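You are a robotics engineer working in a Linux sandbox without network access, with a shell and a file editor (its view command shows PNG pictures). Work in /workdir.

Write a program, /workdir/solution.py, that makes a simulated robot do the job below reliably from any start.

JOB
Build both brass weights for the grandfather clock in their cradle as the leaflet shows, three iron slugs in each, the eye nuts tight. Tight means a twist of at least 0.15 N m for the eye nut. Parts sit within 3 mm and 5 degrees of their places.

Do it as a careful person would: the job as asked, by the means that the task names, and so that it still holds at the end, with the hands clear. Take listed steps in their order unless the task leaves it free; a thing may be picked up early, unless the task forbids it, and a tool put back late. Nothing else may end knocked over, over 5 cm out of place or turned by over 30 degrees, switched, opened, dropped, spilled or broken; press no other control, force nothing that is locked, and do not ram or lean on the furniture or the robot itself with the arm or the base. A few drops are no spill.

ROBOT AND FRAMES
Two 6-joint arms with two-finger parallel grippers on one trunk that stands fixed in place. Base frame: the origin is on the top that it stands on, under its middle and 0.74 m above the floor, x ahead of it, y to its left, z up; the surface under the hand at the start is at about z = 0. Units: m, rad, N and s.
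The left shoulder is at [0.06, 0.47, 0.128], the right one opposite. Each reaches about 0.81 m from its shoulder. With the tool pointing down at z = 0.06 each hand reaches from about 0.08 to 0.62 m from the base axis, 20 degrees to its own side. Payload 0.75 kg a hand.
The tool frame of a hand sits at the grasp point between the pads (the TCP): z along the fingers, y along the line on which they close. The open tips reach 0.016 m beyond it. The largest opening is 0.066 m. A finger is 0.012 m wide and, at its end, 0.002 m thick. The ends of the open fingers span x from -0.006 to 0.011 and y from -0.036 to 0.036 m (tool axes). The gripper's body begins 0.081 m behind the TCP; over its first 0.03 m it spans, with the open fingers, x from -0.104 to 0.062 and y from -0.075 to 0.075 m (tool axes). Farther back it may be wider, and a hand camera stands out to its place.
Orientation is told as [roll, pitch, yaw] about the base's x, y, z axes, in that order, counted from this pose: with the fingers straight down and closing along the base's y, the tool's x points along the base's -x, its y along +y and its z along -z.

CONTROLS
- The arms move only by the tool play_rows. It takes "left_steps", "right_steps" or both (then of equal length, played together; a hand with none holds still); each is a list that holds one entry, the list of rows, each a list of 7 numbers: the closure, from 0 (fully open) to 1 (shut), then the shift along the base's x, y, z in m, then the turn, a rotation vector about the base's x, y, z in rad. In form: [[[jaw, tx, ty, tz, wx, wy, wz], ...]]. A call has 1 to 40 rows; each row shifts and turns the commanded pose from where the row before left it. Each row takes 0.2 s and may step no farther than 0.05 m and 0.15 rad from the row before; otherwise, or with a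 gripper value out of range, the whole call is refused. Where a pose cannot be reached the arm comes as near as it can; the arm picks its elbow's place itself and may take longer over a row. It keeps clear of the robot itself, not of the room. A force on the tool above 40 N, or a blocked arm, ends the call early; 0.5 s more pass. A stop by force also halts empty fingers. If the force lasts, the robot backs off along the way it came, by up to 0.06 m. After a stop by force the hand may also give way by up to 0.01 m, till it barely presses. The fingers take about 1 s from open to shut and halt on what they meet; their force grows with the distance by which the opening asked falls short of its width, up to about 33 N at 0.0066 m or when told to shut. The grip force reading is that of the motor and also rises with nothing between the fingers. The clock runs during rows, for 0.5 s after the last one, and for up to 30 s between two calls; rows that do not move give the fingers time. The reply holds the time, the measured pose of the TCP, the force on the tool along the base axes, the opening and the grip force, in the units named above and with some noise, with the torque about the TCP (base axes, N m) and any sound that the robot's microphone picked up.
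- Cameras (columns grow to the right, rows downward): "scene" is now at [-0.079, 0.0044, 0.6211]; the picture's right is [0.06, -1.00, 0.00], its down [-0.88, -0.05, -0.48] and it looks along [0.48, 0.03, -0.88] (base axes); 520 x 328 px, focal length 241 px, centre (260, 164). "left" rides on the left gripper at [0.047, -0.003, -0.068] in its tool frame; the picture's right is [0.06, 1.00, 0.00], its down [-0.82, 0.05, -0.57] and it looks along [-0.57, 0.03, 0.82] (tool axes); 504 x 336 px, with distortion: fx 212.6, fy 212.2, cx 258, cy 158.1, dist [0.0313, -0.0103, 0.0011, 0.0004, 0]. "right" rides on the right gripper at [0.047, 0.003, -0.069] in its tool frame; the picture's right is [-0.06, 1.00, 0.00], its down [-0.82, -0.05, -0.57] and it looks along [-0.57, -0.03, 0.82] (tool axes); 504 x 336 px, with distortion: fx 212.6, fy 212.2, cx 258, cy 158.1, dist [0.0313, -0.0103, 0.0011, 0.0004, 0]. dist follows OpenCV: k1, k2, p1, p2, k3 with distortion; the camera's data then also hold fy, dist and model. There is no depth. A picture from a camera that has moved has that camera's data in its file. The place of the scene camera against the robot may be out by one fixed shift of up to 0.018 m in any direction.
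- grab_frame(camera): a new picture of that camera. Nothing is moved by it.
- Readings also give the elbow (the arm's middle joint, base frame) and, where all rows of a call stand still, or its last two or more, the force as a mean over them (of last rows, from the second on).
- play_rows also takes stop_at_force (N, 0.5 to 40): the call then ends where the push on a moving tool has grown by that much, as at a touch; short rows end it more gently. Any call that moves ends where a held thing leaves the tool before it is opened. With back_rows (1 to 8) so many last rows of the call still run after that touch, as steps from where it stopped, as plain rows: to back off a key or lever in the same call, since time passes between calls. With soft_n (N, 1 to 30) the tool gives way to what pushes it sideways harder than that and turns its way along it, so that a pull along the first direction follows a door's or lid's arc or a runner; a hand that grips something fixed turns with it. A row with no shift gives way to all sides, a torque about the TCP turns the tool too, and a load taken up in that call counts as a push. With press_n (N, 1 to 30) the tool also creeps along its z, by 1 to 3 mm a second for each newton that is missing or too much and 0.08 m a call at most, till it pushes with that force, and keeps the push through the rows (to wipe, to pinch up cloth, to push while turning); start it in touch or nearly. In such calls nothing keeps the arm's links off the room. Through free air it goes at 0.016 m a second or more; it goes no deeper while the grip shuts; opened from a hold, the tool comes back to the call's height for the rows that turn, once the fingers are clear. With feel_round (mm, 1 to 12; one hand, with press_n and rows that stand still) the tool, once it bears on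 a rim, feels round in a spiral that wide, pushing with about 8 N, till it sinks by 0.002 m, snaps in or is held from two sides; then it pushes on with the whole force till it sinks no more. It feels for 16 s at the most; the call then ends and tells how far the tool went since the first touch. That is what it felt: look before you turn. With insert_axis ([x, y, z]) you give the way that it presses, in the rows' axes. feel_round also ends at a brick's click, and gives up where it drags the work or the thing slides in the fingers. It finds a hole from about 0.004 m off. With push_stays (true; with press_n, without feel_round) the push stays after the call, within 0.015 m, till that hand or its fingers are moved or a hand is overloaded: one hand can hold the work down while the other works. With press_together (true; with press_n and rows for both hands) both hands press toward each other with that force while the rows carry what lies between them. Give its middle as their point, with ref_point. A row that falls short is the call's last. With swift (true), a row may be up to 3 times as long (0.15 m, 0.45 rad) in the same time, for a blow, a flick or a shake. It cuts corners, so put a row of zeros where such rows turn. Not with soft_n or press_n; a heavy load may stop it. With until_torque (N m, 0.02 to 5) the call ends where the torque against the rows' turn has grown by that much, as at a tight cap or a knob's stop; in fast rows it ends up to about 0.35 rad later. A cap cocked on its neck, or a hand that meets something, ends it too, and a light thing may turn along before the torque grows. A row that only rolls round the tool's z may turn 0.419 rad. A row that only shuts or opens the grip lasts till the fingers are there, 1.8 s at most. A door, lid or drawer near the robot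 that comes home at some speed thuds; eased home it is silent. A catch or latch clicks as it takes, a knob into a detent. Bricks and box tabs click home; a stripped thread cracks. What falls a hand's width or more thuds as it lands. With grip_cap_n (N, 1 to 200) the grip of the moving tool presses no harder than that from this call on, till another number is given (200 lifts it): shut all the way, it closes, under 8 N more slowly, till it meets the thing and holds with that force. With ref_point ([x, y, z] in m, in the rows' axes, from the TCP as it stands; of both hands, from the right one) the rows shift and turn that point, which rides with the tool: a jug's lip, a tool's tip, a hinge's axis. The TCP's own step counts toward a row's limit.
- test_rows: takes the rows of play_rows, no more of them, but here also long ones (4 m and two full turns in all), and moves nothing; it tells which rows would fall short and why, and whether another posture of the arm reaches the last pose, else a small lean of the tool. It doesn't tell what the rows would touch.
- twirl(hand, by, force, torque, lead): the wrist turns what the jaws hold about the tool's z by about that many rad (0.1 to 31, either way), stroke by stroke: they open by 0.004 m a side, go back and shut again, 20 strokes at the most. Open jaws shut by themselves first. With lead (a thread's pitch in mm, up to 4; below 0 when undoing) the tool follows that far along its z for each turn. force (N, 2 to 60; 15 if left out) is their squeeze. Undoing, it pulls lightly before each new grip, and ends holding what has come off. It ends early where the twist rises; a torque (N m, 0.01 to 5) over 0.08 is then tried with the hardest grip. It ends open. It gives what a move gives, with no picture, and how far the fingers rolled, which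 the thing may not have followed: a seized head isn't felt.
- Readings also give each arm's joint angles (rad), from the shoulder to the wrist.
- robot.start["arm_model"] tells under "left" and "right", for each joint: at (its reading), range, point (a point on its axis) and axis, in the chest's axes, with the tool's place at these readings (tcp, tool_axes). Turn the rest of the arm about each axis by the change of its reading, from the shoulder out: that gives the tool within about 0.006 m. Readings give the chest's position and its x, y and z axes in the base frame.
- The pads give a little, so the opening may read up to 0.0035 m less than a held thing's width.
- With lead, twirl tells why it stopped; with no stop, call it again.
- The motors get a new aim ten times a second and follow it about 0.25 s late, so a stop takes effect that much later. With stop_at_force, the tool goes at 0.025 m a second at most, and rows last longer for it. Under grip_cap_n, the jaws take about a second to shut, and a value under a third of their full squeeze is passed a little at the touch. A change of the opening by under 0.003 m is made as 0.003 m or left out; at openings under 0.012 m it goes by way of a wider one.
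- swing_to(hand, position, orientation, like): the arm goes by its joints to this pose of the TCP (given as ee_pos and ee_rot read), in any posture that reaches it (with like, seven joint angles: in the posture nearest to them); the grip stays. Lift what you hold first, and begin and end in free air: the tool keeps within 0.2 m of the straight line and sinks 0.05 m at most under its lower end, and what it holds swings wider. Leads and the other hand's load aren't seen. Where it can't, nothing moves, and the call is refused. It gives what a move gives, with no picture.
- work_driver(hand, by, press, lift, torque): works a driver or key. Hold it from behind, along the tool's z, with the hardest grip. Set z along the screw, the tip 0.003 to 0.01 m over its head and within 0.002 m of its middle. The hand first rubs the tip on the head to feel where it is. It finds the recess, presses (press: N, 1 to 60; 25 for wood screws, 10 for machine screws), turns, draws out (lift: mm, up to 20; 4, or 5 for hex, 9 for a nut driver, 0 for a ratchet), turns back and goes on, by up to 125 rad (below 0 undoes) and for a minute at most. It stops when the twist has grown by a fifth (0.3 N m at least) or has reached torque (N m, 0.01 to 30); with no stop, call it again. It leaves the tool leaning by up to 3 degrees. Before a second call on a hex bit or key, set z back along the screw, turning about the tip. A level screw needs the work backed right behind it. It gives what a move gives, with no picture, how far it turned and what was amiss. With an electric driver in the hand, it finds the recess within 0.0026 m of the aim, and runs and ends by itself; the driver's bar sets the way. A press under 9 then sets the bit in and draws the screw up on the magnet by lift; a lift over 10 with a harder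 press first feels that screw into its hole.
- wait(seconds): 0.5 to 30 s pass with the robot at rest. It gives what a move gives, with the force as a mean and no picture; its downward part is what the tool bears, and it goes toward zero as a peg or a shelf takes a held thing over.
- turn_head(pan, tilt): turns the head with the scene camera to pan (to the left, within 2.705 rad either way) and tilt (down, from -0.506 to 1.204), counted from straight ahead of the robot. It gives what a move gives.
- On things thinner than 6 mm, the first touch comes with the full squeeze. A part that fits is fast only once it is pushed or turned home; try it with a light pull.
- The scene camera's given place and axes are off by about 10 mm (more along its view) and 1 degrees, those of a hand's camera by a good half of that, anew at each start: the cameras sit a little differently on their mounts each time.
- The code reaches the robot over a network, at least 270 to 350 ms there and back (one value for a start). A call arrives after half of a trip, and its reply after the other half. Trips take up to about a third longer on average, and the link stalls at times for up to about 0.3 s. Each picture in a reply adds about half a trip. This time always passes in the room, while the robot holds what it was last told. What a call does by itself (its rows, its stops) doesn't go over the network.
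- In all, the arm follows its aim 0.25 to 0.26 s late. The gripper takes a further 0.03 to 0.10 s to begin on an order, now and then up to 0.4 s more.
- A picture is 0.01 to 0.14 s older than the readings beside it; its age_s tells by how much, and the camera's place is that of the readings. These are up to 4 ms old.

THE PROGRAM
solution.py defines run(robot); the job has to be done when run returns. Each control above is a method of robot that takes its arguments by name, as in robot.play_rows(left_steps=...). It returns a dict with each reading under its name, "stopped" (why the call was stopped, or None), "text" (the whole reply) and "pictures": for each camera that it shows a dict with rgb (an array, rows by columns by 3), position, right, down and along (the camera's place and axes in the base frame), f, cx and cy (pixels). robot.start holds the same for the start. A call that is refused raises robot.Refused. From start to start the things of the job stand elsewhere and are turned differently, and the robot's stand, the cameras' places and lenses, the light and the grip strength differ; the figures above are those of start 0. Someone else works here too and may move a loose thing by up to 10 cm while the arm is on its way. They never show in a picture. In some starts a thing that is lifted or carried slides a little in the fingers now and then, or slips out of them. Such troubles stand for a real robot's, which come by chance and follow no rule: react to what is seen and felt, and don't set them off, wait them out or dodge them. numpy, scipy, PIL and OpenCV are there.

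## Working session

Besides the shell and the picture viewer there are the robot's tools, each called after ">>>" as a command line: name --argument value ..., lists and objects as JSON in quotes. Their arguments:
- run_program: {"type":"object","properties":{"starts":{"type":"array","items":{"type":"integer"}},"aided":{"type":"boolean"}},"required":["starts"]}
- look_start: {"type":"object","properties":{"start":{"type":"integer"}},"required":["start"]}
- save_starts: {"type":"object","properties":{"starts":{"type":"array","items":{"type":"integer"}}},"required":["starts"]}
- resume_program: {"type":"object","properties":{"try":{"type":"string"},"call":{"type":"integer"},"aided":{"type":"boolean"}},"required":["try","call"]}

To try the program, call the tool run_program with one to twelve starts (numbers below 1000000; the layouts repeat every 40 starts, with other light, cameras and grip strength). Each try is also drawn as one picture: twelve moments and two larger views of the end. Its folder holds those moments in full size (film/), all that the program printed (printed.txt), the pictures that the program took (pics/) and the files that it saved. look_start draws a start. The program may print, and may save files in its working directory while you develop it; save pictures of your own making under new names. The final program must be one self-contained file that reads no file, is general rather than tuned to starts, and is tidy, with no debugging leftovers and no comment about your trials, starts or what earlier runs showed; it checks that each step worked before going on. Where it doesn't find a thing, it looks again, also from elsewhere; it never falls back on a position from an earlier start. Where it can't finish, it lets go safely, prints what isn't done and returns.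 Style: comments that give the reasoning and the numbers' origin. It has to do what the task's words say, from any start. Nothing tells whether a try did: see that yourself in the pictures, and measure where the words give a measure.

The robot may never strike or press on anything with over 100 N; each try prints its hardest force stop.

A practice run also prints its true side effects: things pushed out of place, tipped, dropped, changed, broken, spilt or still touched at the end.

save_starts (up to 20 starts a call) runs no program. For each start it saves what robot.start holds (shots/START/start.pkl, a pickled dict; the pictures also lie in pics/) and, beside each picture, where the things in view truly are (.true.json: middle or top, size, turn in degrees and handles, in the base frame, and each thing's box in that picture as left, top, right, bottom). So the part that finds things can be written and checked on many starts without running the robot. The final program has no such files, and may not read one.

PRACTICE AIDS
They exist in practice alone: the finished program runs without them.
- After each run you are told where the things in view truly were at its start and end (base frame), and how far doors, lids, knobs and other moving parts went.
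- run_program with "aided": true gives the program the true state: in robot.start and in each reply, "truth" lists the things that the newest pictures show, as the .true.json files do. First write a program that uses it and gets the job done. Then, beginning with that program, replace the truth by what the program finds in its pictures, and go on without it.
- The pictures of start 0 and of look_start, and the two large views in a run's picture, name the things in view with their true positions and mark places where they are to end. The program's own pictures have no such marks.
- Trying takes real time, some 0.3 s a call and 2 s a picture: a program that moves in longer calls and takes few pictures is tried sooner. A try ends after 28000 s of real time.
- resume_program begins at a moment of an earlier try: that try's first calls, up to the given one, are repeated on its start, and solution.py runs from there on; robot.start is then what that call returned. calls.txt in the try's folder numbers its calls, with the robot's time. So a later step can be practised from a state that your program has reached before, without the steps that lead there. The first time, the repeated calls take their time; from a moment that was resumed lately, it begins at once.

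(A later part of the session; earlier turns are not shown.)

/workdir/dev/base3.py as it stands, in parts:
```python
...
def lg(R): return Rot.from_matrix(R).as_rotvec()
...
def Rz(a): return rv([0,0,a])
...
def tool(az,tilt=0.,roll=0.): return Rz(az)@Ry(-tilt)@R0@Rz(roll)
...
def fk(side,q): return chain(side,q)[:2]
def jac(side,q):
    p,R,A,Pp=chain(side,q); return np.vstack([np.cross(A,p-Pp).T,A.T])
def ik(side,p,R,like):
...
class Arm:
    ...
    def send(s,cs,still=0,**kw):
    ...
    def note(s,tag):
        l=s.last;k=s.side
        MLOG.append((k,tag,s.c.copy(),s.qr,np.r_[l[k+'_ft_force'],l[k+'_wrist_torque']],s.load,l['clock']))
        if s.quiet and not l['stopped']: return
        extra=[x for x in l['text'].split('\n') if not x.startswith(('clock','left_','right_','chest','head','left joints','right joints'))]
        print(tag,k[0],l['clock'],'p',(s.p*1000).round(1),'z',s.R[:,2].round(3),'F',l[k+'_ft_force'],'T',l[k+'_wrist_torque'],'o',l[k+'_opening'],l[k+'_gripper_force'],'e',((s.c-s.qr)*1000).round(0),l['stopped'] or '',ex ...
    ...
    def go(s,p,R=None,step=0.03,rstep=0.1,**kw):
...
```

View /workdir/pics/s1.png

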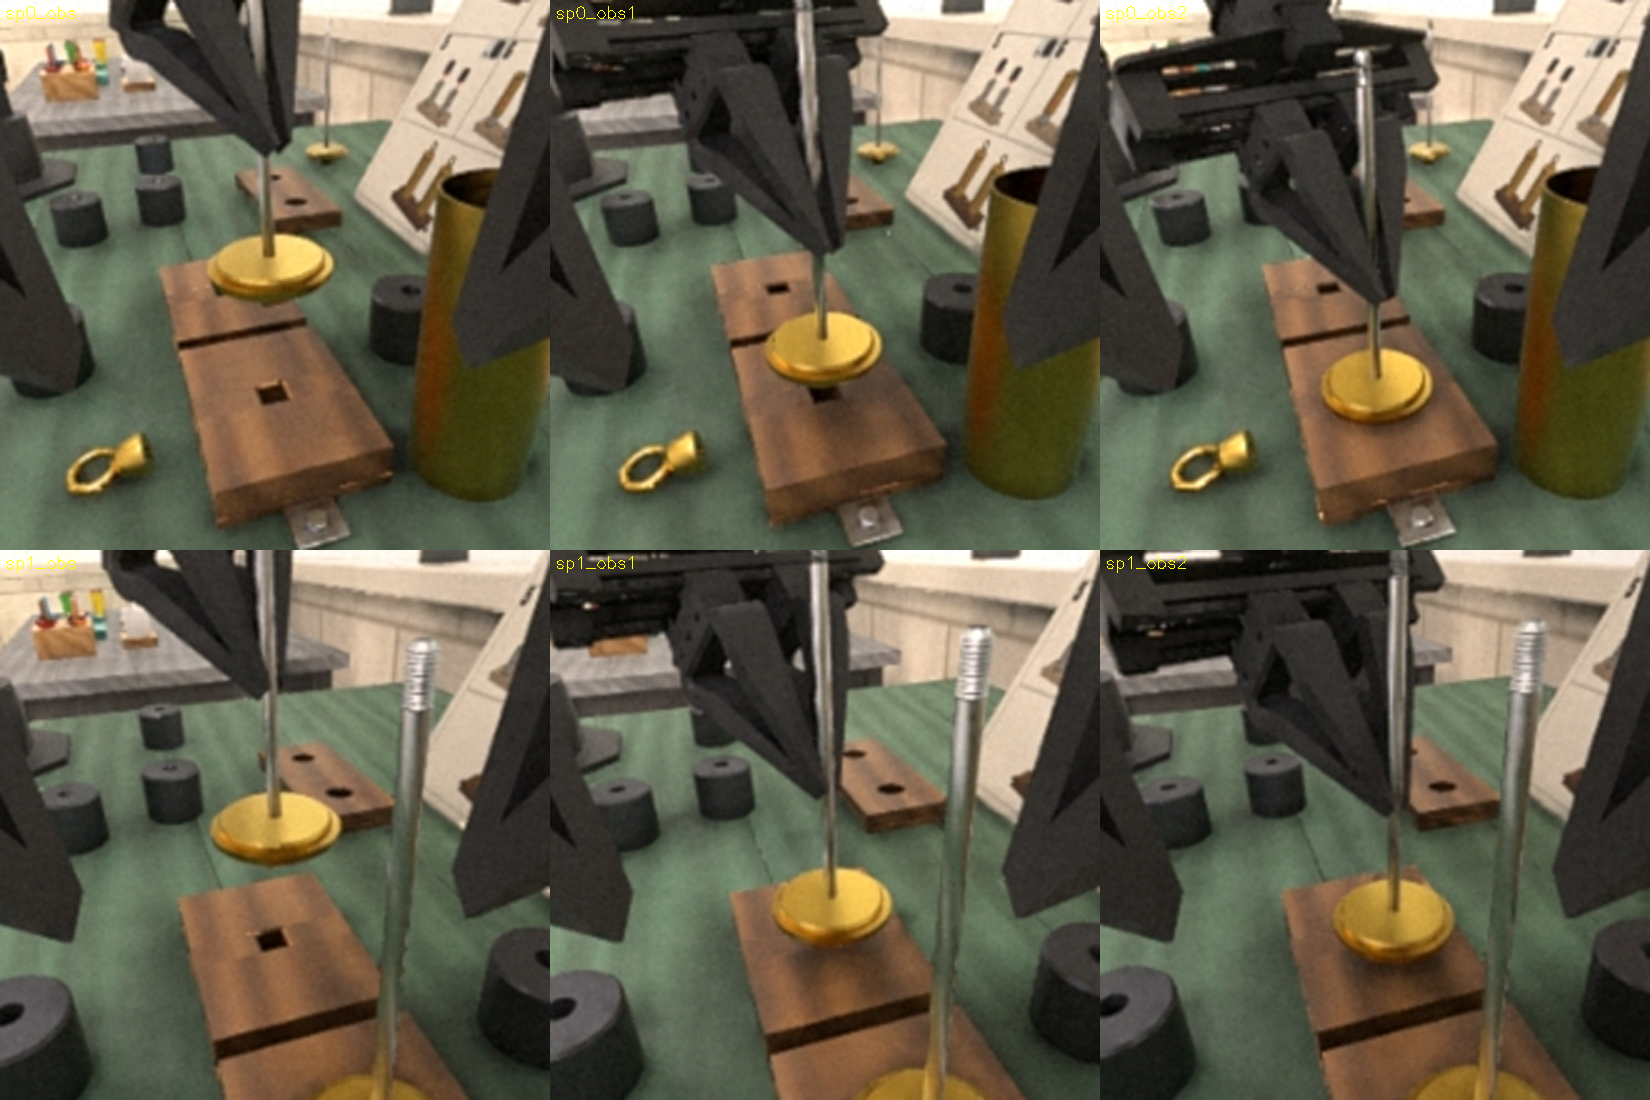

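```bash
cd /workdir; cat > dev/an6.py <<'E'
exec(open('dev/base3.py').read())
M=[m for m in pickle.load(open('runs/009_start0/mlog.pkl','rb')) if m[0]=='left']
E=np.array([m[2]-m[3] for m in M]); T=np.array([-jac('left',m[3]).T@m[4] for m in M]); Q=np.array([m[3] for m in M])
for j in range(6):
    A=np.c_[E[:,j],np.ones(len(E))]; x=np.linalg.lstsq(A,T[:,j],rcond=None)[0]; print(j,x,np.std(A@x-T[:,j]))
for i in range(1,30): print(M[i][6],'dc',((M[i][2]-M[i-1][2])*1000).round(0),'dq',((Q[i]-Q[i-1])*1000).round(1),'e',(E[i]*1000).round(0),'tau',T[i].round(2),Q[i,4].round(2))
E
python3 dev/an6.py; python3 - <<'E'
import pickle,numpy as np
np.set_printoptions(precision=1,suppress=True,linewidth=200)
o=pickle.load(open('/workdir/runs/008_start0/fric.pkl','rb'))
for i in range(1,44): print(o[i][1],o[i][6],((o[i][3]-o[i-1][3])*1000).round(1),((o[i][2]-o[i][3])*1000).round(1))
E
```

```text
0 [38.4969 -0.0724] 0.28946815673449483
1 [109.821    1.3229] 1.1212027995675153
2 [147.983    1.7506] 0.9078636845534995
3 [ 0.6256 -0.025 ] 0.11853679675094013
4 [0.841  0.0506] 0.7064519705422472
5 [ 0.5073 -0.0091] 0.04505547126750703
8.4 dc [ 379. -693.  890.   97. -890. -862.] dq [ 365.9 -686.7  891.3  107.9 -882.8 -870.5] e [ 12. -12.  -2. -10.  -7.   6.] tau [ 0.34  0.2   1.82  0.02  0.94 -0.07] 0.84
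10.5 dc [   6.  239.  378.  -28. -609.   29.] dq [  15.1  231.3  372.5  -27.8 -608.7   21.9] e [  2.  -4.   3. -11.  -7.  14.] tau [0.5  0.93 1.36 0.12 0.45 0.06] 0.23
11.9 dc [-15. -30.   3.   4.   0.   3.] dq [ -4.3 -19.3   6.8 -15.2  -4.2  21.1] e [ -8. -14.  -1.   9.  -2.  -4.] tau [-0.27  0.06  1.6   0.01  0.7   0.06] 0.22
13.1 dc [ -3.  26. -12.  14.   6. -20.] dq [ -7.1  12.6  -0.6  36.3   6.2 -38.6] e [ -4.  -1. -12. -14.  -3.  14.] tau [-0.26  0.01 -1.   -0.07 -0.45 -0.04] 0.23
14.4 dc [ 12. -24.  -2. -20.  -6.  23.] dq [  5.9  -9.8  -0.1 -53.2  -5.9  52.7] e [  2. -16. -14.  19.  -3. -16.] tau [ 0.07 -0.91 -0.97  0.06 -0.35  0.05] 0.22
15.7 dc [-11.  23.  -2.  30.   6. -31.] dq [ -7.9   9.5  -0.5  79.    4.4 -74. ] e [ -1.  -2. -15. -30.  -1.  27.] tau [-0.44 -0.21 -1.09 -0.1  -0.55 -0.05] 0.23
17.0 dc [ 13. -24.  -1. -41.  -5.  40.] dq [  1.6 -10.2  -1.6 -44.9   0.2  40. ] e [ 11. -16. -15. -26.  -6.  27.] tau [ 0.29 -1.23 -1.38  0.07 -0.51  0.02] 0.23
18.4 dc [ 3. 24.  5. -0. -1.  2.] dq [  6.5  11.4   0.4 -23.6  -2.5  21.7] e [  7.  -4. -11.  -2.  -5.   7.] tau [-0.1  -0.13 -1.45  0.09 -0.64  0.08] 0.23
19.9 dc [ -12.  149. -148.   24.  -10.  -25.] dq [   0.5  155.8 -145.3   13.1  -10.9   -9.4] e [ -5. -10. -14.   9.  -4.  -9.] tau [-0.88 -0.17 -1.87 -0.12 -0.86 -0.02] 0.22
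21.2 dc [ -3. -26.  11.  10.   3. -11.] dq [ -3.9 -16.3  -0.4   6.7   1.7  -9.2] e [ -5. -20.  -2.  12.  -3. -11.] tau [ 0.17 -0.54  0.77  0.01  0.44 -0.  ] 0.22
22.5 dc [ 3. 27.  2.  4. -3. -4.] dq [ 1.8 16.2  0.2  3.  -7.4 -2.5] e [ -4. -10.  -1.  13.   1. -12.] tau [ 0.05  0.65  0.46 -0.03  0.18 -0.03] 0.21
23.9 dc [ -5. -26.   1.   2.   8.  -2.] dq [ -7.7 -15.7  -0.   41.   12.2 -36.6] e [ -1. -21.   0. -26.  -2.  23.] tau [-0.41 -0.27  1.49 -0.12  0.75 -0.06] 0.22
25.2 dc [ 13.  26.   1. -35.  -9.  34.] dq [  2.    9.3   1.9 -27.3  -5.9  24.5] e [ 10.  -4.  -0. -33.  -5.  32.] tau [-0.01  1.04  1.31 -0.02  0.41 -0.01] 0.22
26.5 dc [  3. -21.  -6.  -9.   2.   8.] dq [  9.6  -5.2  -0.2 -58.1   2.3  51.4] e [  4. -19.  -6.  16.  -6. -11.] tau [ 0.57 -1.03 -0.08  0.08  0.16  0.01] 0.22
27.8 dc [-14.  23.   0.  42.  -4. -39.] dq [ -8.   11.3  -0.   68.2  -9.7 -57.1] e [ -2.  -8.  -6. -10.   0.   7.] tau [-0.52  0.34  0.08 -0.12 -0.12 -0.05] 0.21
30.2 dc [0. 0. 0. 0. 0. 0.] dq [ -0.2   1.7   0.7 -11.5  -5.8   5.2] e [ -2. -10.  -6.   1.   6.   2.] tau [0.11 0.46 0.56 0.04 0.24 0.04] 0.2
32.4 dc [   7. -243. -307.   -7.  500.    2.] dq [  -1.3 -230.  -294.7   -5.3  514.1    6.9] e [  7. -22. -19.  -0.  -8.  -3.] tau [ 0.1  -2.14 -2.48  0.09 -0.65 -0.02] 0.72
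35.6 dc [-103.  784. -906.    1.  148.    1.] dq [ -90.8  765.2 -883.6    3.8  130.4   -7.7] e [ -6.  -4. -41.  -3.  10.   6.] tau [-0.28 -1.82 -3.4   0.04 -1.88  0.04] 0.85
37.2 dc [  -5.   29.  135.    1. -157.    5.] dq [  -6.8   32.8  106.6   -0.  -145.3    3.1] e [ -4.  -7. -12.  -2.  -2.   7.] tau [-0.61  1.26  1.01 -0.14  0.25  0.01] 0.7
38.5 dc [  8. -22.  11.  -1.  -3.   2.] dq [-0.   3.5  8.4  2.6 -2.3  8.1] e [  4. -32. -10.  -6.  -4.   1.] tau [-0.26 -0.29  2.08 -0.12  1.4  -0.03] 0.7
39.8 dc [  1.  -4.   4.  -4.  -2. -11.] dq [ 0.2 -2.2  9.5 -9.  -3.1 -1.6] e [  5. -35. -15.  -1.  -2.  -8.] tau [ 0.37 -1.2   1.55  0.    1.3  -0.03] 0.7
41.1 dc [  0.  -3. -13.   9.   4.  -3.] dq [ 1.2 -0.2 -2.7 -2.9  3.3 -0.7] e [  3. -37. -25.  11.  -1. -10.] tau [ 0.07 -2.11 -0.54  0.02  0.15 -0.04] 0.7
42.5 dc [-4. -3.  0.  7. -5. -3.] dq [  0.9  -0.5  -1.4  18.7  -1.5 -12.3] e [ -1. -39. -23.  -1.  -5.  -0.] tau [-0.33 -2.75 -1.34 -0.07 -0.18 -0.05] 0.7
43.8 dc [ -4.  -2.   5. -12.   0.  13.] dq [-1.2 -4.3 -0.9  0.8 -1.4 -3.7] e [ -4. -37. -18. -14.  -3.  16.] tau [-0.23 -1.94  0.2  -0.03  0.56  0.02] 0.7
45.1 dc [ 4. 21.  4. -9.  2. 10.] dq [  1.1  -1.    0.8 -33.2   2.5  35.3] e [ -1. -15. -14.  10.  -4.  -9.] tau [ 0.2  -0.92 -1.08  0.08 -0.5   0.02] 0.7
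50.2 dc [  -2.   43.   88.   20. -132.  -22.] dq [   0.1   34.4   83.7   23.8 -130.3  -22.3] e [ -4.  -6. -10.   6.  -5.  -8.] tau [-0.57  0.85  0.78 -0.22  0.2  -0.09] 0.57
51.5 dc [-3.  7.  2. -7.  5.  8.] dq [-0.7  7.5  5.1 -6.1 -2.   1.3] e [ -6.  -7. -13.   6.   2.  -2.] tau [-0.84  0.02  0.45 -0.17  0.19  0.01] 0.57
52.8 dc [  2.   1. -12.   6.   3.  -1.] dq [0.5 1.8 2.2 4.  6.3 2.1] e [ -5.  -7. -27.   8.  -2.  -4.] tau [-0.23 -1.25 -2.61  0.11 -1.28  0.09] 0.57
54.1 dc [ -2. -11.  -4.  -5.  -7.  -5.] dq [-1.2  1.6 -2.9  3.2 -3.3 -5.8] e [ -6. -20. -28.  -0.  -5.  -4.] tau [-0.56 -1.83 -2.17 -0.2  -1.01 -0.14] 0.57
ramp 5.5 [ 5.3 -1.2  6.3 -1.9 -0.7  1.7] [ 12.   -8.9   2.3 -17.7   2.   18.8]
ramp 7.2 [ 5.8  0.1  5.6 11.9  7.4  6.8] [ 11.2  -4.1   1.8 -24.6  -0.5  17. ]
ramp 9.0 [ 4.3 -0.5  5.4  1.6  2.8  4.2] [ 11.9   1.4   1.4 -21.2   1.7  17.8]
ramp 10.7 [ 2.1  3.6  0.6  5.9 14.   3.1] [ 14.8   2.8   5.8 -22.1  -7.2  19.7]
ramp 12.4 [ 8.5  1.1 12.3  0.1 -3.5  6.7] [ 11.3   6.7  -1.5 -17.2   1.3  18. ]
ramp 14.1 [4.9 5.6 1.9 3.4 5.9 5.2] [ 11.4   6.1   1.6 -15.7   0.4  17.9]
ramp 15.8 [ 0.1  0.5 -0.2  0.9  3.7 -0.2] [  6.3   0.6  -3.2 -21.5  -8.3  13. ]
ramp 17.5 [-1.3  0.3 -0.5 -4.7 -8.1 -0.9] [  2.6  -4.7  -7.7 -21.8  -5.2   8.9]
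ramp 19.2 [-3.4 -0.8 -2.2 -7.2 -4.5 -7.5] [  1.   -8.9 -10.4 -19.6  -5.7  11.4]
ramp 20.9 [-5.  -0.2 -6.4 -2.1 -5.1 -6.5] [  1.1 -13.8  -9.  -22.5  -5.6  12.9]
ramp 22.8 [ -9.4  -1.7 -11.3   0.2  -6.  -12.7] [  5.4 -17.   -2.7 -27.7  -4.7  20.7]
ramp 24.5 [-3.6 -3.1 -2.5 -3.1 -2.9 -4.5] [  4.1 -18.9  -5.2 -29.6  -6.8  20.1]
ramp 26.1 [-6.1 -7.4 -3.1 -6.  -7.8 -4.6] [  5.2 -16.6  -7.  -28.6  -4.   19.7]
ramp 27.9 [-5.6 -2.7 -5.2 -2.4 -0.8 -8.1] [  5.8 -18.8  -6.9 -31.1  -8.2  22.7]
ramp 29.5 [ -2.4  -2.8  -4.6 -10.4  -8.5  -2.6] [  3.2 -21.   -7.3 -25.8  -4.7  20.4]
ramp 31.2 [-7.6 -9.   0.  -1.9 -8.  -5.6] [  5.8 -17.  -12.3 -28.9  -1.6  21. ]
ramp 33.0 [ -4.4  -4.5 -11.6  -5.7  -1.6  -7. ] [  5.2 -17.6  -5.7 -28.1  -5.1  23. ]
ramp 34.8 [-3.8 -3.1 -8.2 -6.5 -0.2 -1.7] [  4.  -19.5  -2.6 -26.7  -9.9  19.7]
ramp 36.5 [ -8.3  -5.   -4.6  -5.6  -3.4 -11.6] [  7.3 -19.5  -2.9 -26.  -11.5  26.3]
ramp 38.3 [-3.4 -6.3 -2.6  2.5 -6.7 -5.7] [  5.7 -18.2  -5.3 -33.5  -9.8  27. ]
ramp 40.0 [ -1.7  -7.9  -1.8 -12.6 -12.5   0.8] [  2.3 -15.3  -8.5 -25.9  -2.4  21.2]
ramp 41.7 [-6.7 -2.  -8.6 -1.4 -0.5 -2.4] [  4.  -18.3  -4.9 -29.5  -6.9  18.6]
ramp 43.4 [ 0.5 -1.2  1.1  0.6 -6.8  1.9] [  8.5 -12.1  -0.9 -25.1   5.   21.7]
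ramp 45.2 [ 1.3  0.2 -1.   0.8 10.   2.9] [ 12.2  -7.3   5.1 -20.9  -0.   23.8]
ramp 46.9 [ 6.1 -0.3  0.8  2.9 15.9  7.4] [ 11.1  -2.    9.3 -18.8 -10.9  21.4]
ramp 48.6 [ 1.   0.1  5.9 13.2  3.   2.1] [ 15.    2.8   8.4 -27.1  -8.9  24.3]
ramp 50.3 [ 6.4  4.6  9.2  2.3 -2.8  5.3] [ 13.7   3.3   4.3 -24.4  -1.1  24. ]
ramp 52.0 [ 7.2  5.   4.5  5.6  7.2 10. ] [ 11.5   3.2   4.8 -25.   -3.3  19. ]
ramp 53.6 [2.2 3.5 5.8 1.2 1.6 0.2] [ 14.3   4.7   3.9 -21.2   0.1  23.8]
ramp 55.4 [3.6 4.8 1.8 6.5 6.7 3.7] [ 15.7   4.9   7.1 -22.7  -1.6  25.1]
ramp 57.1 [ 7.8  4.5  6.1 13.4  6.7  7.2] [ 13.    5.4   6.  -31.1  -3.3  22.9]
ramp 58.8 [ 6.2  1.4 10.5 -5.3 -1.2  8.8] [ 11.8   9.    0.5 -20.8   2.9  19.1]
ramp 60.5 [3.3 5.8 2.3 7.7 9.  1.1] [ 13.5   8.2   3.2 -23.6  -1.1  23. ]
ramp 62.2 [ 6.5  6.2  3.3 -0.3  4.5  9. ] [ 12.    7.    4.9 -18.3  -0.6  19. ]
ramp 63.9 [ 5.1  5.8  7.6 10.9  4.   2.6] [ 11.9   6.2   2.3 -24.1   0.4  21.4]
ramp 65.6 [ 2.5  5.7  3.1 -0.2  5.2  6.6] [ 14.4   5.5   4.2 -18.9   0.2  19.8]
ramp 67.3 [ 8.9  4.8  6.9 -1.2  4.4 11.2] [ 10.5   5.8   2.2 -12.7   0.8  13.6]
ramp 69.0 [3.8 2.5 8.5 9.9 2.2 1.2] [ 11.7   8.2  -1.3 -17.6   3.6  17.4]
wait 71.1 [ 0.1  0.3  1.3 -0.1 -1.6  0.3] [ 11.6   7.9  -2.6 -17.5   5.2  17.2]
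wait 73.2 [-0.2 -0.3  1.7  0.5  0.6 -0.3] [ 11.8   8.3  -4.3 -18.    4.6  17.5]
wait 75.3 [ 0.3  0.8 -0.3  0.3  1.4  0.3] [ 11.5   7.4  -4.1 -18.3   3.2  17.2]
wait 77.3 [ 0.6 -0.   1.3 -0.4 -1.3  0.8] [ 10.9   7.4  -5.4 -17.9   4.5  16.4]
rand 78.5 [-19.2 -16.3  -1.  -18.5 -46.  -13.6] [  5.1 -11.5  -8.8 -25.2  -1.   14.4]
```

```bash
cd /workdir; cat dev/base3.py - > solution.py <<'E'
def main(robot):
    L=Arm(robot,'left'); L.quiet=True; rng=np.random.default_rng(0)
    R=tool(-1.1,D(40)); P=np.array([0.28,0.04,0.27])
    L.go(P,R,learn=0); q0=L.c.copy()
    def tag(t): MLOG[-1]=MLOG[-1][:1]+(t,)+MLOG[-1][2:]+(np.array(L.last['left_joint angles'])[IDX],)
    for i in range(8): L.send([q0-0.03,q0-0.03,q0-0.015,q0],2); tag('a')
    for i in range(8): L.send([q0+0.03,q0+0.03,q0+0.015,q0],2); tag('a2')
    p,R=fk('left',q0)
    for i in range(1,21): L.send([ik('left',p-UP*0.0002*i,R,q0)],1); tag('b')
    for i in range(1,31): L.send([q0-0.001*i],1); tag('c')
    for i in range(1,41): L.send([q0-0.03+0.001*i],1); tag('c2')
    h=np.array([5,11,7,4,4,5])*1e-3
    for i in range(14):
        q1=q0+rng.normal(size=6)*0.02
        L.send([q1]+[q1+h*a for a in(2,-1.8,1.6,-1.4,1.2,-1,.8,-.6,.4,0)],2); tag('d')
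    for i in range(14):
        q1=q0+rng.normal(size=6)*0.02
        L.send([q1]+[q1+h*a for a in np.repeat((1.8,-1.5,1.2,-.9,.6,0),2)],2); tag('e')
    for i in range(6):
        q1=q0+rng.normal(size=6)*0.05
        L.send([q1],0); tag('f0')
        for k in range(3): L.send([],3); tag('f')
        L.last=robot.wait(seconds=5); L.note(''); tag('fw')
E
```

```text
(no output)
```

>>> run_program --starts '[0]'

```text
start 0: the program ran to its end; ended at 332 s after 166 calls; force stops 0; side effects: none; picture: runs/010_start0/film.png
truly, at the start (base frame, m): weight spindle middle [0.492, 0.391, 0.087], turned 69.0 degrees; iron slug middle [0.175, 0.237, 0.021], turned 1.0 degrees; iron slug middle [0.268, 0.457, 0.021], turned -2.0 degrees; iron slug middle [0.162, 0.009, 0.021], turned 44.0 degrees; brass shell middle [0.364, -0.131, 0.069], turned -153.0 degrees; brass top middle [0.351, -0.426, 0.008], turned -176.0 degrees; weight spindle middle [0.16, 0.117, 0.087], turned -7.0 degrees; iron slug middle [-0.003, 0.132, 0.021], turned -162.0 degrees; iron slug middle [0.257, 0.262, 0.021], turned -21.0 degrees; iron slug middle [0.383, -0.034, 0.021], turned -165.0 degrees; brass shell middle [0.429, -0.305, 0.069], turned -112.0 degrees; brass top middle [0.103, -0.12, 0.008], turned 139.0 degrees; eye nut middle [0.208, -0.379, 0.006], turned -3.0 degrees; eye nut middle [0.193, -0.086, 0.006], turned -95.0 degrees; parts board middle [0.39, 0.26, 0.009], turned -90.0 degrees; leaflet middle [0.558, 0.031, 0.133], turned -91.0 degrees
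truly, at the end (base frame, m): weight spindle middle [0.492, 0.391, 0.087], turned 69.0 degrees; iron slug middle [0.175, 0.237, 0.021], turned 1.0 degrees; iron slug middle [0.268, 0.457, 0.021], turned -2.0 degrees; iron slug middle [0.162, 0.009, 0.021], turned 44.0 degrees; brass shell middle [0.364, -0.131, 0.069], turned -153.0 degrees; brass top middle [0.351, -0.426, 0.008], turned -176.0 degrees; weight spindle middle [0.16, 0.117, 0.087], turned -7.0 degrees; iron slug middle [-0.003, 0.132, 0.021], turned -162.0 degrees; iron slug middle [0.257, 0.262, 0.021], turned -21.0 degrees; iron slug middle [0.383, -0.034, 0.021], turned -165.0 degrees; brass shell middle [0.429, -0.305, 0.069], turned -112.0 degrees; brass top middle [0.103, -0.12, 0.008], turned 139.0 degrees; eye nut middle [0.208, -0.379, 0.006], turned -3.0 degrees; eye nut middle [0.193, -0.086, 0.006], turned -95.0 degrees; leaflet middle [0.558, 0.031, 0.133], turned -91.0 degrees; parts board middle [0.39, 0.26, 0.009], turned -90.0 degrees
sync l 0.9 p [316.7 163.1 254.6] z [ 0.083  0.056 -0.995] F [0.0, -0.9, 1.9] T [0.02, -0.04, -0.04] o 0.066 0.1 e [-1. -6. -1.  1.  1. -2.]
```

```bash
cd /workdir; cat > dev/an6.py <<'E'
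exec(open('dev/base3.py').read())
import glob
M=pickle.load(open(sorted(glob.glob('runs/*/mlog.pkl'))[-1],'rb'))
for t in ('a','a2','b','c','c2','d','e'):
    S=[m for m in M if m[1]==t]; E=np.array([m[2]-m[3] for m in S])*1000
    print(t,'mean',E.mean(0).round(1),'std',E.std(0).round(1))
    if t in('b','c','c2'):
        for j in range(6): print('   q',j,' '.join('%d'%round((m[3][j]-S[0][3][j])*1000) for m in S))
    if t=='b':
        print('   z',' '.join('%.1f'%(fk('left',m[3])[0][2]*1000) for m in S))
for m in M:
    if m[1].startswith('f'): print(m[1],((m[2]-m[3])*1000).round(0),end='\n' if m[1]=='fw' else ' ')
E
python3 dev/an6.py
```

```text
a mean [ 5.1 -5.6 -4.3  1.7  1.9  5.6] std [2.  1.4 2.8 3.4 4.  2.6]
a2 mean [ -5.  -27.6 -21.6  -0.6  -0.7  -6.8] std [1.8 1.8 2.3 3.6 2.9 3.8]
b mean [ -2.8 -22.8 -12.8   0.9  -1.2  -5.2] std [0.6 2.4 4.6 1.6 1.6 1.1]
   q 0 0 0 -1 -1 0 -1 0 0 0 0 0 0 0 -1 -1 -1 -1 -2 -1 -2
   q 1 0 0 0 -1 -2 -2 -2 -2 -3 -3 -3 -3 -4 -5 -5 -5 -6 -7 -7 -7
   q 2 0 -2 -3 -3 -2 -3 -5 -6 -5 -6 -7 -7 -7 -5 -5 -5 -3 -3 -3 -2
   q 3 0 0 0 0 0 0 -3 -3 -3 -3 -4 -3 -3 -3 -3 -3 -2 -2 -2 -2
   q 4 0 2 1 0 -2 0 0 1 -1 0 -1 -3 -4 -4 -4 -3 -6 -6 -8 -8
   q 5 0 0 -1 -1 -1 -1 1 1 2 2 2 1 1 0 0 0 -1 -1 -1 -1
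   z 244.7 245.2 245.9 246.4 246.8 247.2 247.6 247.9 248.2 248.5 249.1 249.6 249.6 249.5 249.6 249.7 249.8 249.8 250.0 250.0
c mean [ -2.6 -24.5 -17.1  -2.1  -3.3  -0.6] std [1.2 1.2 1.3 3.3 3.1 3. ]
   q 0 0 1 -3 -4 -5 -6 -7 -8 -10 -10 -10 -10 -13 -15 -16 -17 -16 -19 -20 -19 -20 -22 -24 -24 -24 -24 -24 -28 -27 -28
   q 1 0 0 -1 -1 -1 -1 -1 -2 -5 -6 -5 -6 -7 -8 -11 -12 -13 -13 -13 -15 -17 -16 -18 -20 -21 -21 -22 -23 -23 -24
   q 2 0 -5 -4 -4 -5 -6 -8 -8 -9 -10 -13 -14 -16 -17 -17 -17 -18 -19 -20 -21 -22 -27 -27 -26 -28 -29 -29 -29 -30 -30
   q 3 0 -3 3 3 2 -8 -6 -6 -5 -6 -11 -11 -8 -9 -12 -12 -14 -10 -20 -20 -19 -17 -17 -23 -20 -22 -29 -18 -25 -35
   q 4 0 2 -9 -8 -4 -2 -7 -7 -9 -8 -13 -13 -8 -11 -13 -14 -14 -17 -15 -17 -20 -13 -17 -26 -24 -21 -21 -23 -31 -31
   q 5 0 3 -10 -9 -9 -7 -10 -10 -14 -14 -12 -12 -16 -19 -20 -21 -17 -26 -22 -21 -22 -26 -29 -26 -28 -26 -26 -34 -31 -27
c2 mean [  3.5 -10.4  -8.4   3.2  -1.4  -1.2] std [2.6 5.6 3.2 3.9 3.4 3.3]
   q 0 0 2 2 1 1 1 2 1 2 4 5 6 6 7 7 7 7 8 9 9 12 13 16 15 15 16 19 20 19 20 23 27 26 27 27 30 30 30 30 32
   q 1 0 0 0 -1 -1 -1 -2 -2 -3 -3 -3 -2 -3 -3 -2 -3 -3 -3 -2 -2 6 6 6 6 6 6 8 9 10 10 10 14 14 15 16 18 18 22 21 22
   q 2 0 0 -2 0 -2 -1 0 -1 2 4 3 1 3 4 8 10 9 11 12 16 15 14 15 15 15 18 17 16 19 19 21 19 23 23 22 24 25 24 25 24
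   q 3 0 6 6 6 12 12 7 9 9 7 7 10 23 22 22 15 18 17 26 27 24 26 23 28 28 27 26 22 42 33 33 28 35 34 34 39 36 38 38 46
   q 4 0 5 6 2 7 7 4 7 4 12 12 12 13 12 10 14 16 14 12 9 24 25 24 25 25 18 24 26 28 29 28 33 27 33 35 40 35 43 42 44
   q 5 0 5 5 2 1 1 5 4 4 12 12 12 7 8 8 12 13 14 15 14 18 16 18 15 17 17 23 27 15 22 22 30 29 31 32 33 35 34 34 35
d mean [  0.1 -17.1 -12.8  -1.6  -5.2   1.3] std [2.4 2.  3.  3.  3.1 4. ]
e mean [  0.4 -17.6  -7.4  -2.4  -6.9   1.9] std [2.4 2.2 3.6 4.  3.5 4.4]
f0 [ 9. -9.  4. -1. -5. 12.] f [  8. -10.   2.  -1.  -4.  11.] f [  8. -10.   2.  -1.  -4.  11.] f [  9. -10.   1.  -1.  -6.  12.] fw [  7. -11.   0.  -1.  -6.  10.]
f0 [ -5. -30. -15.   1. -12.  -2.] f [ -6. -31.  -8.   5. -14.  -8.] f [ -4. -30.  -8.   1. -14.  -3.] f [ -4. -29.  -8.   2. -12.  -4.] fw [ -4. -28.  -5.   3. -12.  -5.]
f0 [ -1. -29.   6.  -9.  -6.  12.] f [ -1. -26.   1.  -4.  -4.  12.] f [ -0. -26.   2.  -5.  -7.  12.] f [  0. -26.   1.  -5.  -6.  13.] fw [  1. -23.  -2.  -5.  -6.  13.]
f0 [ -0.  -6. -15.  -7. -10.  -4.] f [ -1.  -6. -15.  -4.  -7.  -6.] f [ -1.  -7. -14.  -4.  -8.  -7.] f [ -1.  -8. -13.  -4.  -8.  -6.] fw [  1.  -9. -12.  -7.  -8.  -2.]
f0 [  5. -26. -21.  -0.  -4.  10.] f [  4. -26. -19.   0.  -6.   8.] f [  4. -25. -19.   1.  -5.   7.] f [  5. -24. -18.  -3.  -4.  12.] fw [  4. -23. -15.  -3.  -5.   9.]
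f0 [ -5.  -2. -26.  -1.  -2.   3.] f [ -5.  -2. -26.   4.  -1.   0.] f [ -5.  -4. -22.   4.  -3.   0.] f [ -5.  -4. -22.   4.  -1.   1.] fw [ -4.  -5. -19.   2.  -2.   1.]
```

```bash
cd /workdir; cat dev/base3.py - > solution.py <<'E'
def main(robot):
    L=Arm(robot,'left'); L.quiet=True; rng=np.random.default_rng(0)
    R=tool(-1.1,D(40)); P=np.array([0.28,0.04,0.27])
    L.go(P,R,learn=0); q0=L.c.copy()
    def tag(t): MLOG[-1]=MLOG[-1][:1]+(t,)+MLOG[-1][2:]+(np.array(L.last['left_joint angles'])[IDX],)
    p0,R=fk('left',q0)
    for size,n in [(0.1,10),(0.2,5),(0.4,3),(0.7,2),(1.2,1),(3,1),(0.2,1),(0.4,1),(0.7,1)]:
        p=p0.copy(); d=np.array([0,0.5,-0.866]); L.send([ik('left',p-d*0.02,R,q0),q0],1)
        for i in range(14):
            cs=[]
            for k in range(n): p=p+d*size/1000; cs.append(ik('left',p,R,q0))
            L.send(cs,1); tag(f't{size}x{n}')
    for size,n in [(0.2,10),(0.5,4),(1,2),(2,1),(4,1),(10,1)]:
        R2=R.copy(); L.send([ik('left',p0,R@Rz(-0.05),q0),q0],1)
        for i in range(14):
            cs=[]
            for k in range(n): R2=R2@Rz(size/1000); cs.append(ik('left',p0,R2,q0))
            L.send(cs,1); tag(f'r{size}x{n}')
E
```

```text
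(no output)
```

>>> run_program --starts '[0]' --aided true

```text
start 0: the program ran to its end; ended at 385 s after 227 calls; force stops 0; side effects: none; picture: runs/011_start0/film.png
truly, at the start (base frame, m): weight spindle middle [0.492, 0.391, 0.087], turned 69.0 degrees; iron slug middle [0.175, 0.237, 0.021], turned 1.0 degrees; iron slug middle [0.268, 0.457, 0.021], turned -2.0 degrees; iron slug middle [0.162, 0.009, 0.021], turned 44.0 degrees; brass shell middle [0.364, -0.131, 0.069], turned -153.0 degrees; brass top middle [0.351, -0.426, 0.008], turned -176.0 degrees; weight spindle middle [0.16, 0.117, 0.087], turned -7.0 degrees; iron slug middle [-0.003, 0.132, 0.021], turned -162.0 degrees; iron slug middle [0.257, 0.262, 0.021], turned -21.0 degrees; iron slug middle [0.383, -0.034, 0.021], turned -165.0 degrees; brass shell middle [0.429, -0.305, 0.069], turned -112.0 degrees; brass top middle [0.103, -0.12, 0.008], turned 139.0 degrees; eye nut middle [0.208, -0.379, 0.006], turned -3.0 degrees; eye nut middle [0.193, -0.086, 0.006], turned -95.0 degrees; parts board middle [0.39, 0.26, 0.009], turned -90.0 degrees; leaflet middle [0.558, 0.031, 0.133], turned -91.0 degrees
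truly, at the end (base frame, m): weight spindle middle [0.492, 0.391, 0.087], turned 69.0 degrees; iron slug middle [0.175, 0.237, 0.021], turned 1.0 degrees; iron slug middle [0.268, 0.457, 0.021], turned -2.0 degrees; iron slug middle [0.162, 0.009, 0.021], turned 44.0 degrees; brass shell middle [0.364, -0.131, 0.069], turned -153.0 degrees; brass top middle [0.351, -0.426, 0.008], turned -176.0 degrees; weight spindle middle [0.16, 0.117, 0.087], turned -7.0 degrees; iron slug middle [-0.003, 0.132, 0.021], turned -162.0 degrees; iron slug middle [0.257, 0.262, 0.021], turned -21.0 degrees; iron slug middle [0.383, -0.034, 0.021], turned -165.0 degrees; brass shell middle [0.429, -0.305, 0.069], turned -112.0 degrees; brass top middle [0.103, -0.12, 0.008], turned 139.0 degrees; eye nut middle [0.208, -0.379, 0.006], turned -3.0 degrees; eye nut middle [0.193, -0.086, 0.006], turned -95.0 degrees; leaflet middle [0.558, 0.031, 0.133], turned -91.0 degrees; parts board middle [0.39, 0.26, 0.009], turned -90.0 degrees
sync l 1.0 p [316.9 163.1 254.4] z [ 0.083  0.056 -0.995] F [-0.2, -0.7, 1.6] T [0.03, -0.06, -0.03] o 0.066 0.1 e [-1. -6. -1.  1.  1. -2.]
```

```bash
cd /workdir; cat > dev/an6.py <<'E'
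exec(open('dev/base3.py').read())
import glob
M=pickle.load(open(sorted(glob.glob('runs/*/mlog.pkl'))[-1],'rb'))
for t in dict.fromkeys(m[1] for m in M if 'x' in m[1]):
    S=[m for m in M if m[1]==t]; E=np.array([m[2]-m[3] for m in S])*1000
    X=np.array([fk('left',m[2])[0]-fk('left',m[3])[0] for m in S])*1000
    print(t,'mean',E.mean(0).round(1),'jit',(np.diff(E,axis=0).std(0)/1.414).round(1),(np.diff(X,axis=0).std(0)/1.414).round(2))
E
python3 dev/an6.py
```

```text
t0.1x10 mean [ -7.1 -26.3  -2.2   7.   -4.4 -10. ] jit [0.5 0.6 1.4 1.5 1.4 1.8] [0.12 0.23 0.36]
t0.2x5 mean [ -7.8 -27.1  -7.8   6.9   2.3  -9.9] jit [0.4 0.6 2.  0.7 1.5 1. ] [0.18 0.21 0.64]
t0.4x3 mean [ -7.5 -24.4  -9.1   6.3   2.   -9.2] jit [0.7 1.1 2.4 1.4 1.9 1.7] [0.2  0.28 0.58]
t0.7x2 mean [ -7.1 -28.   -2.9   6.7  -3.1  -9.8] jit [0.4 0.8 0.9 1.  1.  1.5] [0.19 0.19 0.34]
t1.2x1 mean [ -7.7 -25.4  -2.4   7.3  -4.  -10.6] jit [0.6 0.8 1.5 1.4 1.3 1.8] [0.19 0.23 0.62]
t3x1 mean [ -8.2 -25.9  -3.1   7.6  -3.9 -10.9] jit [1.2 1.1 1.  1.5 1.  2.4] [0.39 0.28 0.33]
t0.2x1 mean [ -5.2 -18.1  -2.8   6.   -4.2  -7.7] jit [0.3 0.2 0.5 0.7 1.  0.7] [0.06 0.09 0.06]
t0.4x1 mean [ -4.8 -26.1  -1.9   6.9  -4.9  -9.7] jit [0.2 0.4 1.5 0.3 1.4 0.5] [0.08 0.16 0.43]
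t0.7x1 mean [ -5.9 -26.4  -1.7   7.4  -5.4 -10.4] jit [0.2 0.4 1.7 0.7 1.2 1. ] [0.09 0.21 0.45]
r0.2x10 mean [ -0.5 -13.6 -16.3  -0.8   4.9  -1.1] jit [0.3 0.3 0.8 2.7 1.6 3.3] [0.25 0.31 0.27]
r0.5x4 mean [ -0.7 -10.4 -20.2   3.8  11.5  -1.7] jit [0.3 0.5 0.7 1.3 1.7 1.9] [0.09 0.24 0.19]
r1x2 mean [ -2.2  -9.3 -20.3  11.1  13.4 -12.6] jit [0.4 0.3 0.6 1.1 1.9 3.3] [0.1  0.2  0.19]
r2x1 mean [ -2.9  -8.7 -20.8   9.4  12.2 -12.5] jit [0.3 0.6 1.  1.1 1.6 3.5] [0.06 0.1  0.13]
r4x1 mean [ -3.7  -8.6 -19.9  12.1  14.2 -12.3] jit [0.5 0.4 0.6 3.6 1.5 5.2] [0.45 0.4  0.31]
r10x1 mean [ -4.2  -8.2 -21.3   9.4  14.2 -11.5] jit [0.6 0.5 1.  4.9 2.8 4.1] [0.63 0.47 0.27]
```

```bash
cd /workdir; cat > dev/an6.py <<'E'
exec(open('dev/base3.py').read())
import glob
M=pickle.load(open('runs/010_start0/mlog.pkl','rb'))+pickle.load(open('runs/011_start0/mlog.pkl','rb'))
def err(m):
    a,A=fk('left',m[2]); b,B=fk('left',m[3]); return np.r_[a-b,lg(A@B.T)]*1000
for t in ('a','a2','c','c2','d','e','r4x1','r10x1','t3x1'):
    X=np.array([err(m) for m in M if m[1]==t]); print(t,X.mean(0).round(1),(np.diff(X,axis=0).std(0)/1.414).round(2))
for t in ('a','r0.2x10','r0.5x4','r1x2','r2x1','r4x1','r10x1','t0.2x5','t1.2x1'):
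    S=[m for m in M if m[1]==t]; print(t)
    for j in ((1,2,4) if t[0]=='t' else (3,4,5)): print('   e',j,' '.join('%d'%round((m[2][j]-m[3][j])*1000) for m in S))
E
python3 dev/an6.py
```

```text
a [-2.6 -1.   4.3 -9.2  0.6 -0.9] [0.76 0.67 0.6  4.1  2.51 0.76]
a2 [  2.3   0.9  22.2 -41.5 -29.   -0.4] [0.51 0.42 0.49 2.41 2.39 1.96]
c [  1.2   1.1  19.3 -37.3 -25.    2.4] [0.41 0.4  0.38 2.43 2.27 1.42]
c2 [ -1.9  -1.    8.8 -18.6  -8.3  -4.2] [0.59 0.35 0.7  2.97 3.17 1.27]
d [  0.7  -0.6  14.1 -29.9 -18.    1.4] [1.11 0.83 1.18 3.55 2.51 1.95]
e [  0.3   0.1  12.2 -26.7 -17.1   1.7] [0.75 0.84 1.41 3.38 2.43 1.89]
r4x1 [ -0.2  -0.1  10.9 -15.6  -3.5  -6.9] [0.45 0.4  0.31 1.57 2.23 3.78]
r10x1 [  0.5  -0.1  11.3 -15.3  -6.   -6. ] [0.63 0.47 0.27 2.04 3.25 2.87]
t3x1 [  1.6   2.7  14.  -29.6 -16.4   0.8] [0.39 0.28 0.33 0.56 0.37 0.9 ]
a
   e 3 -2 4 7 3 -2 4 -1 1
   e 4 2 7 -4 5 7 -2 0 0
   e 5 7 3 1 6 8 4 10 5
r0.2x10
   e 3 4 5 -5 -5 -4 -4 -4 -3 -1 -6 0 4 4 6
   e 4 -4 -4 1 0 2 5 5 9 9 10 10 7 7 12
   e 5 -7 -9 1 -1 -4 1 -1 0 -3 6 5 0 -2 -1
r0.5x4
   e 3 7 8 6 3 3 1 1 1 6 5 3 4 3 3
   e 4 15 16 14 15 15 13 13 13 8 7 4 5 11 11
   e 5 0 -2 -3 3 1 2 0 -2 -6 -4 -3 -6 -2 -4
r1x2
   e 3 10 10 10 12 11 11 11 12 11 11 11 10 14 10
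   e 4 10 10 10 16 16 16 17 17 11 11 11 12 12 18
   e 5 -15 -18 -20 -7 -7 -9 -11 -14 -9 -10 -13 -13 -18 -13
r2x1
   e 3 12 12 12 12 9 9 9 9 8 8 8 8 11 6
   e 4 12 12 13 10 13 16 16 16 10 10 9 9 12 11
   e 5 -18 -20 -12 -15 -7 -8 -10 -12 -9 -11 -13 -15 -19 -7
r4x1
   e 3 14 16 18 7 12 11 14 12 14 6 16 13 9 8
   e 4 13 13 13 14 14 14 13 13 13 16 17 18 12 15
   e 5 -14 -19 -23 -7 -7 -11 -14 -15 -21 -3 -10 -10 -10 -7
r10x1
   e 3 15 10 7 18 4 6 7 7 10 7 17 7 4 12
   e 4 12 13 12 12 16 18 16 17 17 10 16 13 9 19
   e 5 -20 -15 -13 -19 -4 -5 -7 -9 -14 -13 -14 -8 -6 -13
t0.2x5
   e 1 -25 -26 -27 -27 -28 -28 -27 -28 -29 -27 -27 -26 -26 -28
   e 2 -2 -8 -4 -8 -6 -9 -11 -7 -7 -8 -8 -11 -10 -11
   e 4 -1 1 -1 1 0 4 4 1 2 2 3 6 6 4
t1.2x1
   e 1 -21 -22 -24 -26 -26 -27 -27 -28 -28 -27 -25 -25 -25 -26
   e 2 1 -2 -3 1 -2 -5 -6 -4 -3 -3 -3 -4 -1 -1
   e 4 -4 -5 -2 -6 -5 -2 -1 -2 -3 -2 -5 -5 -5 -7
```

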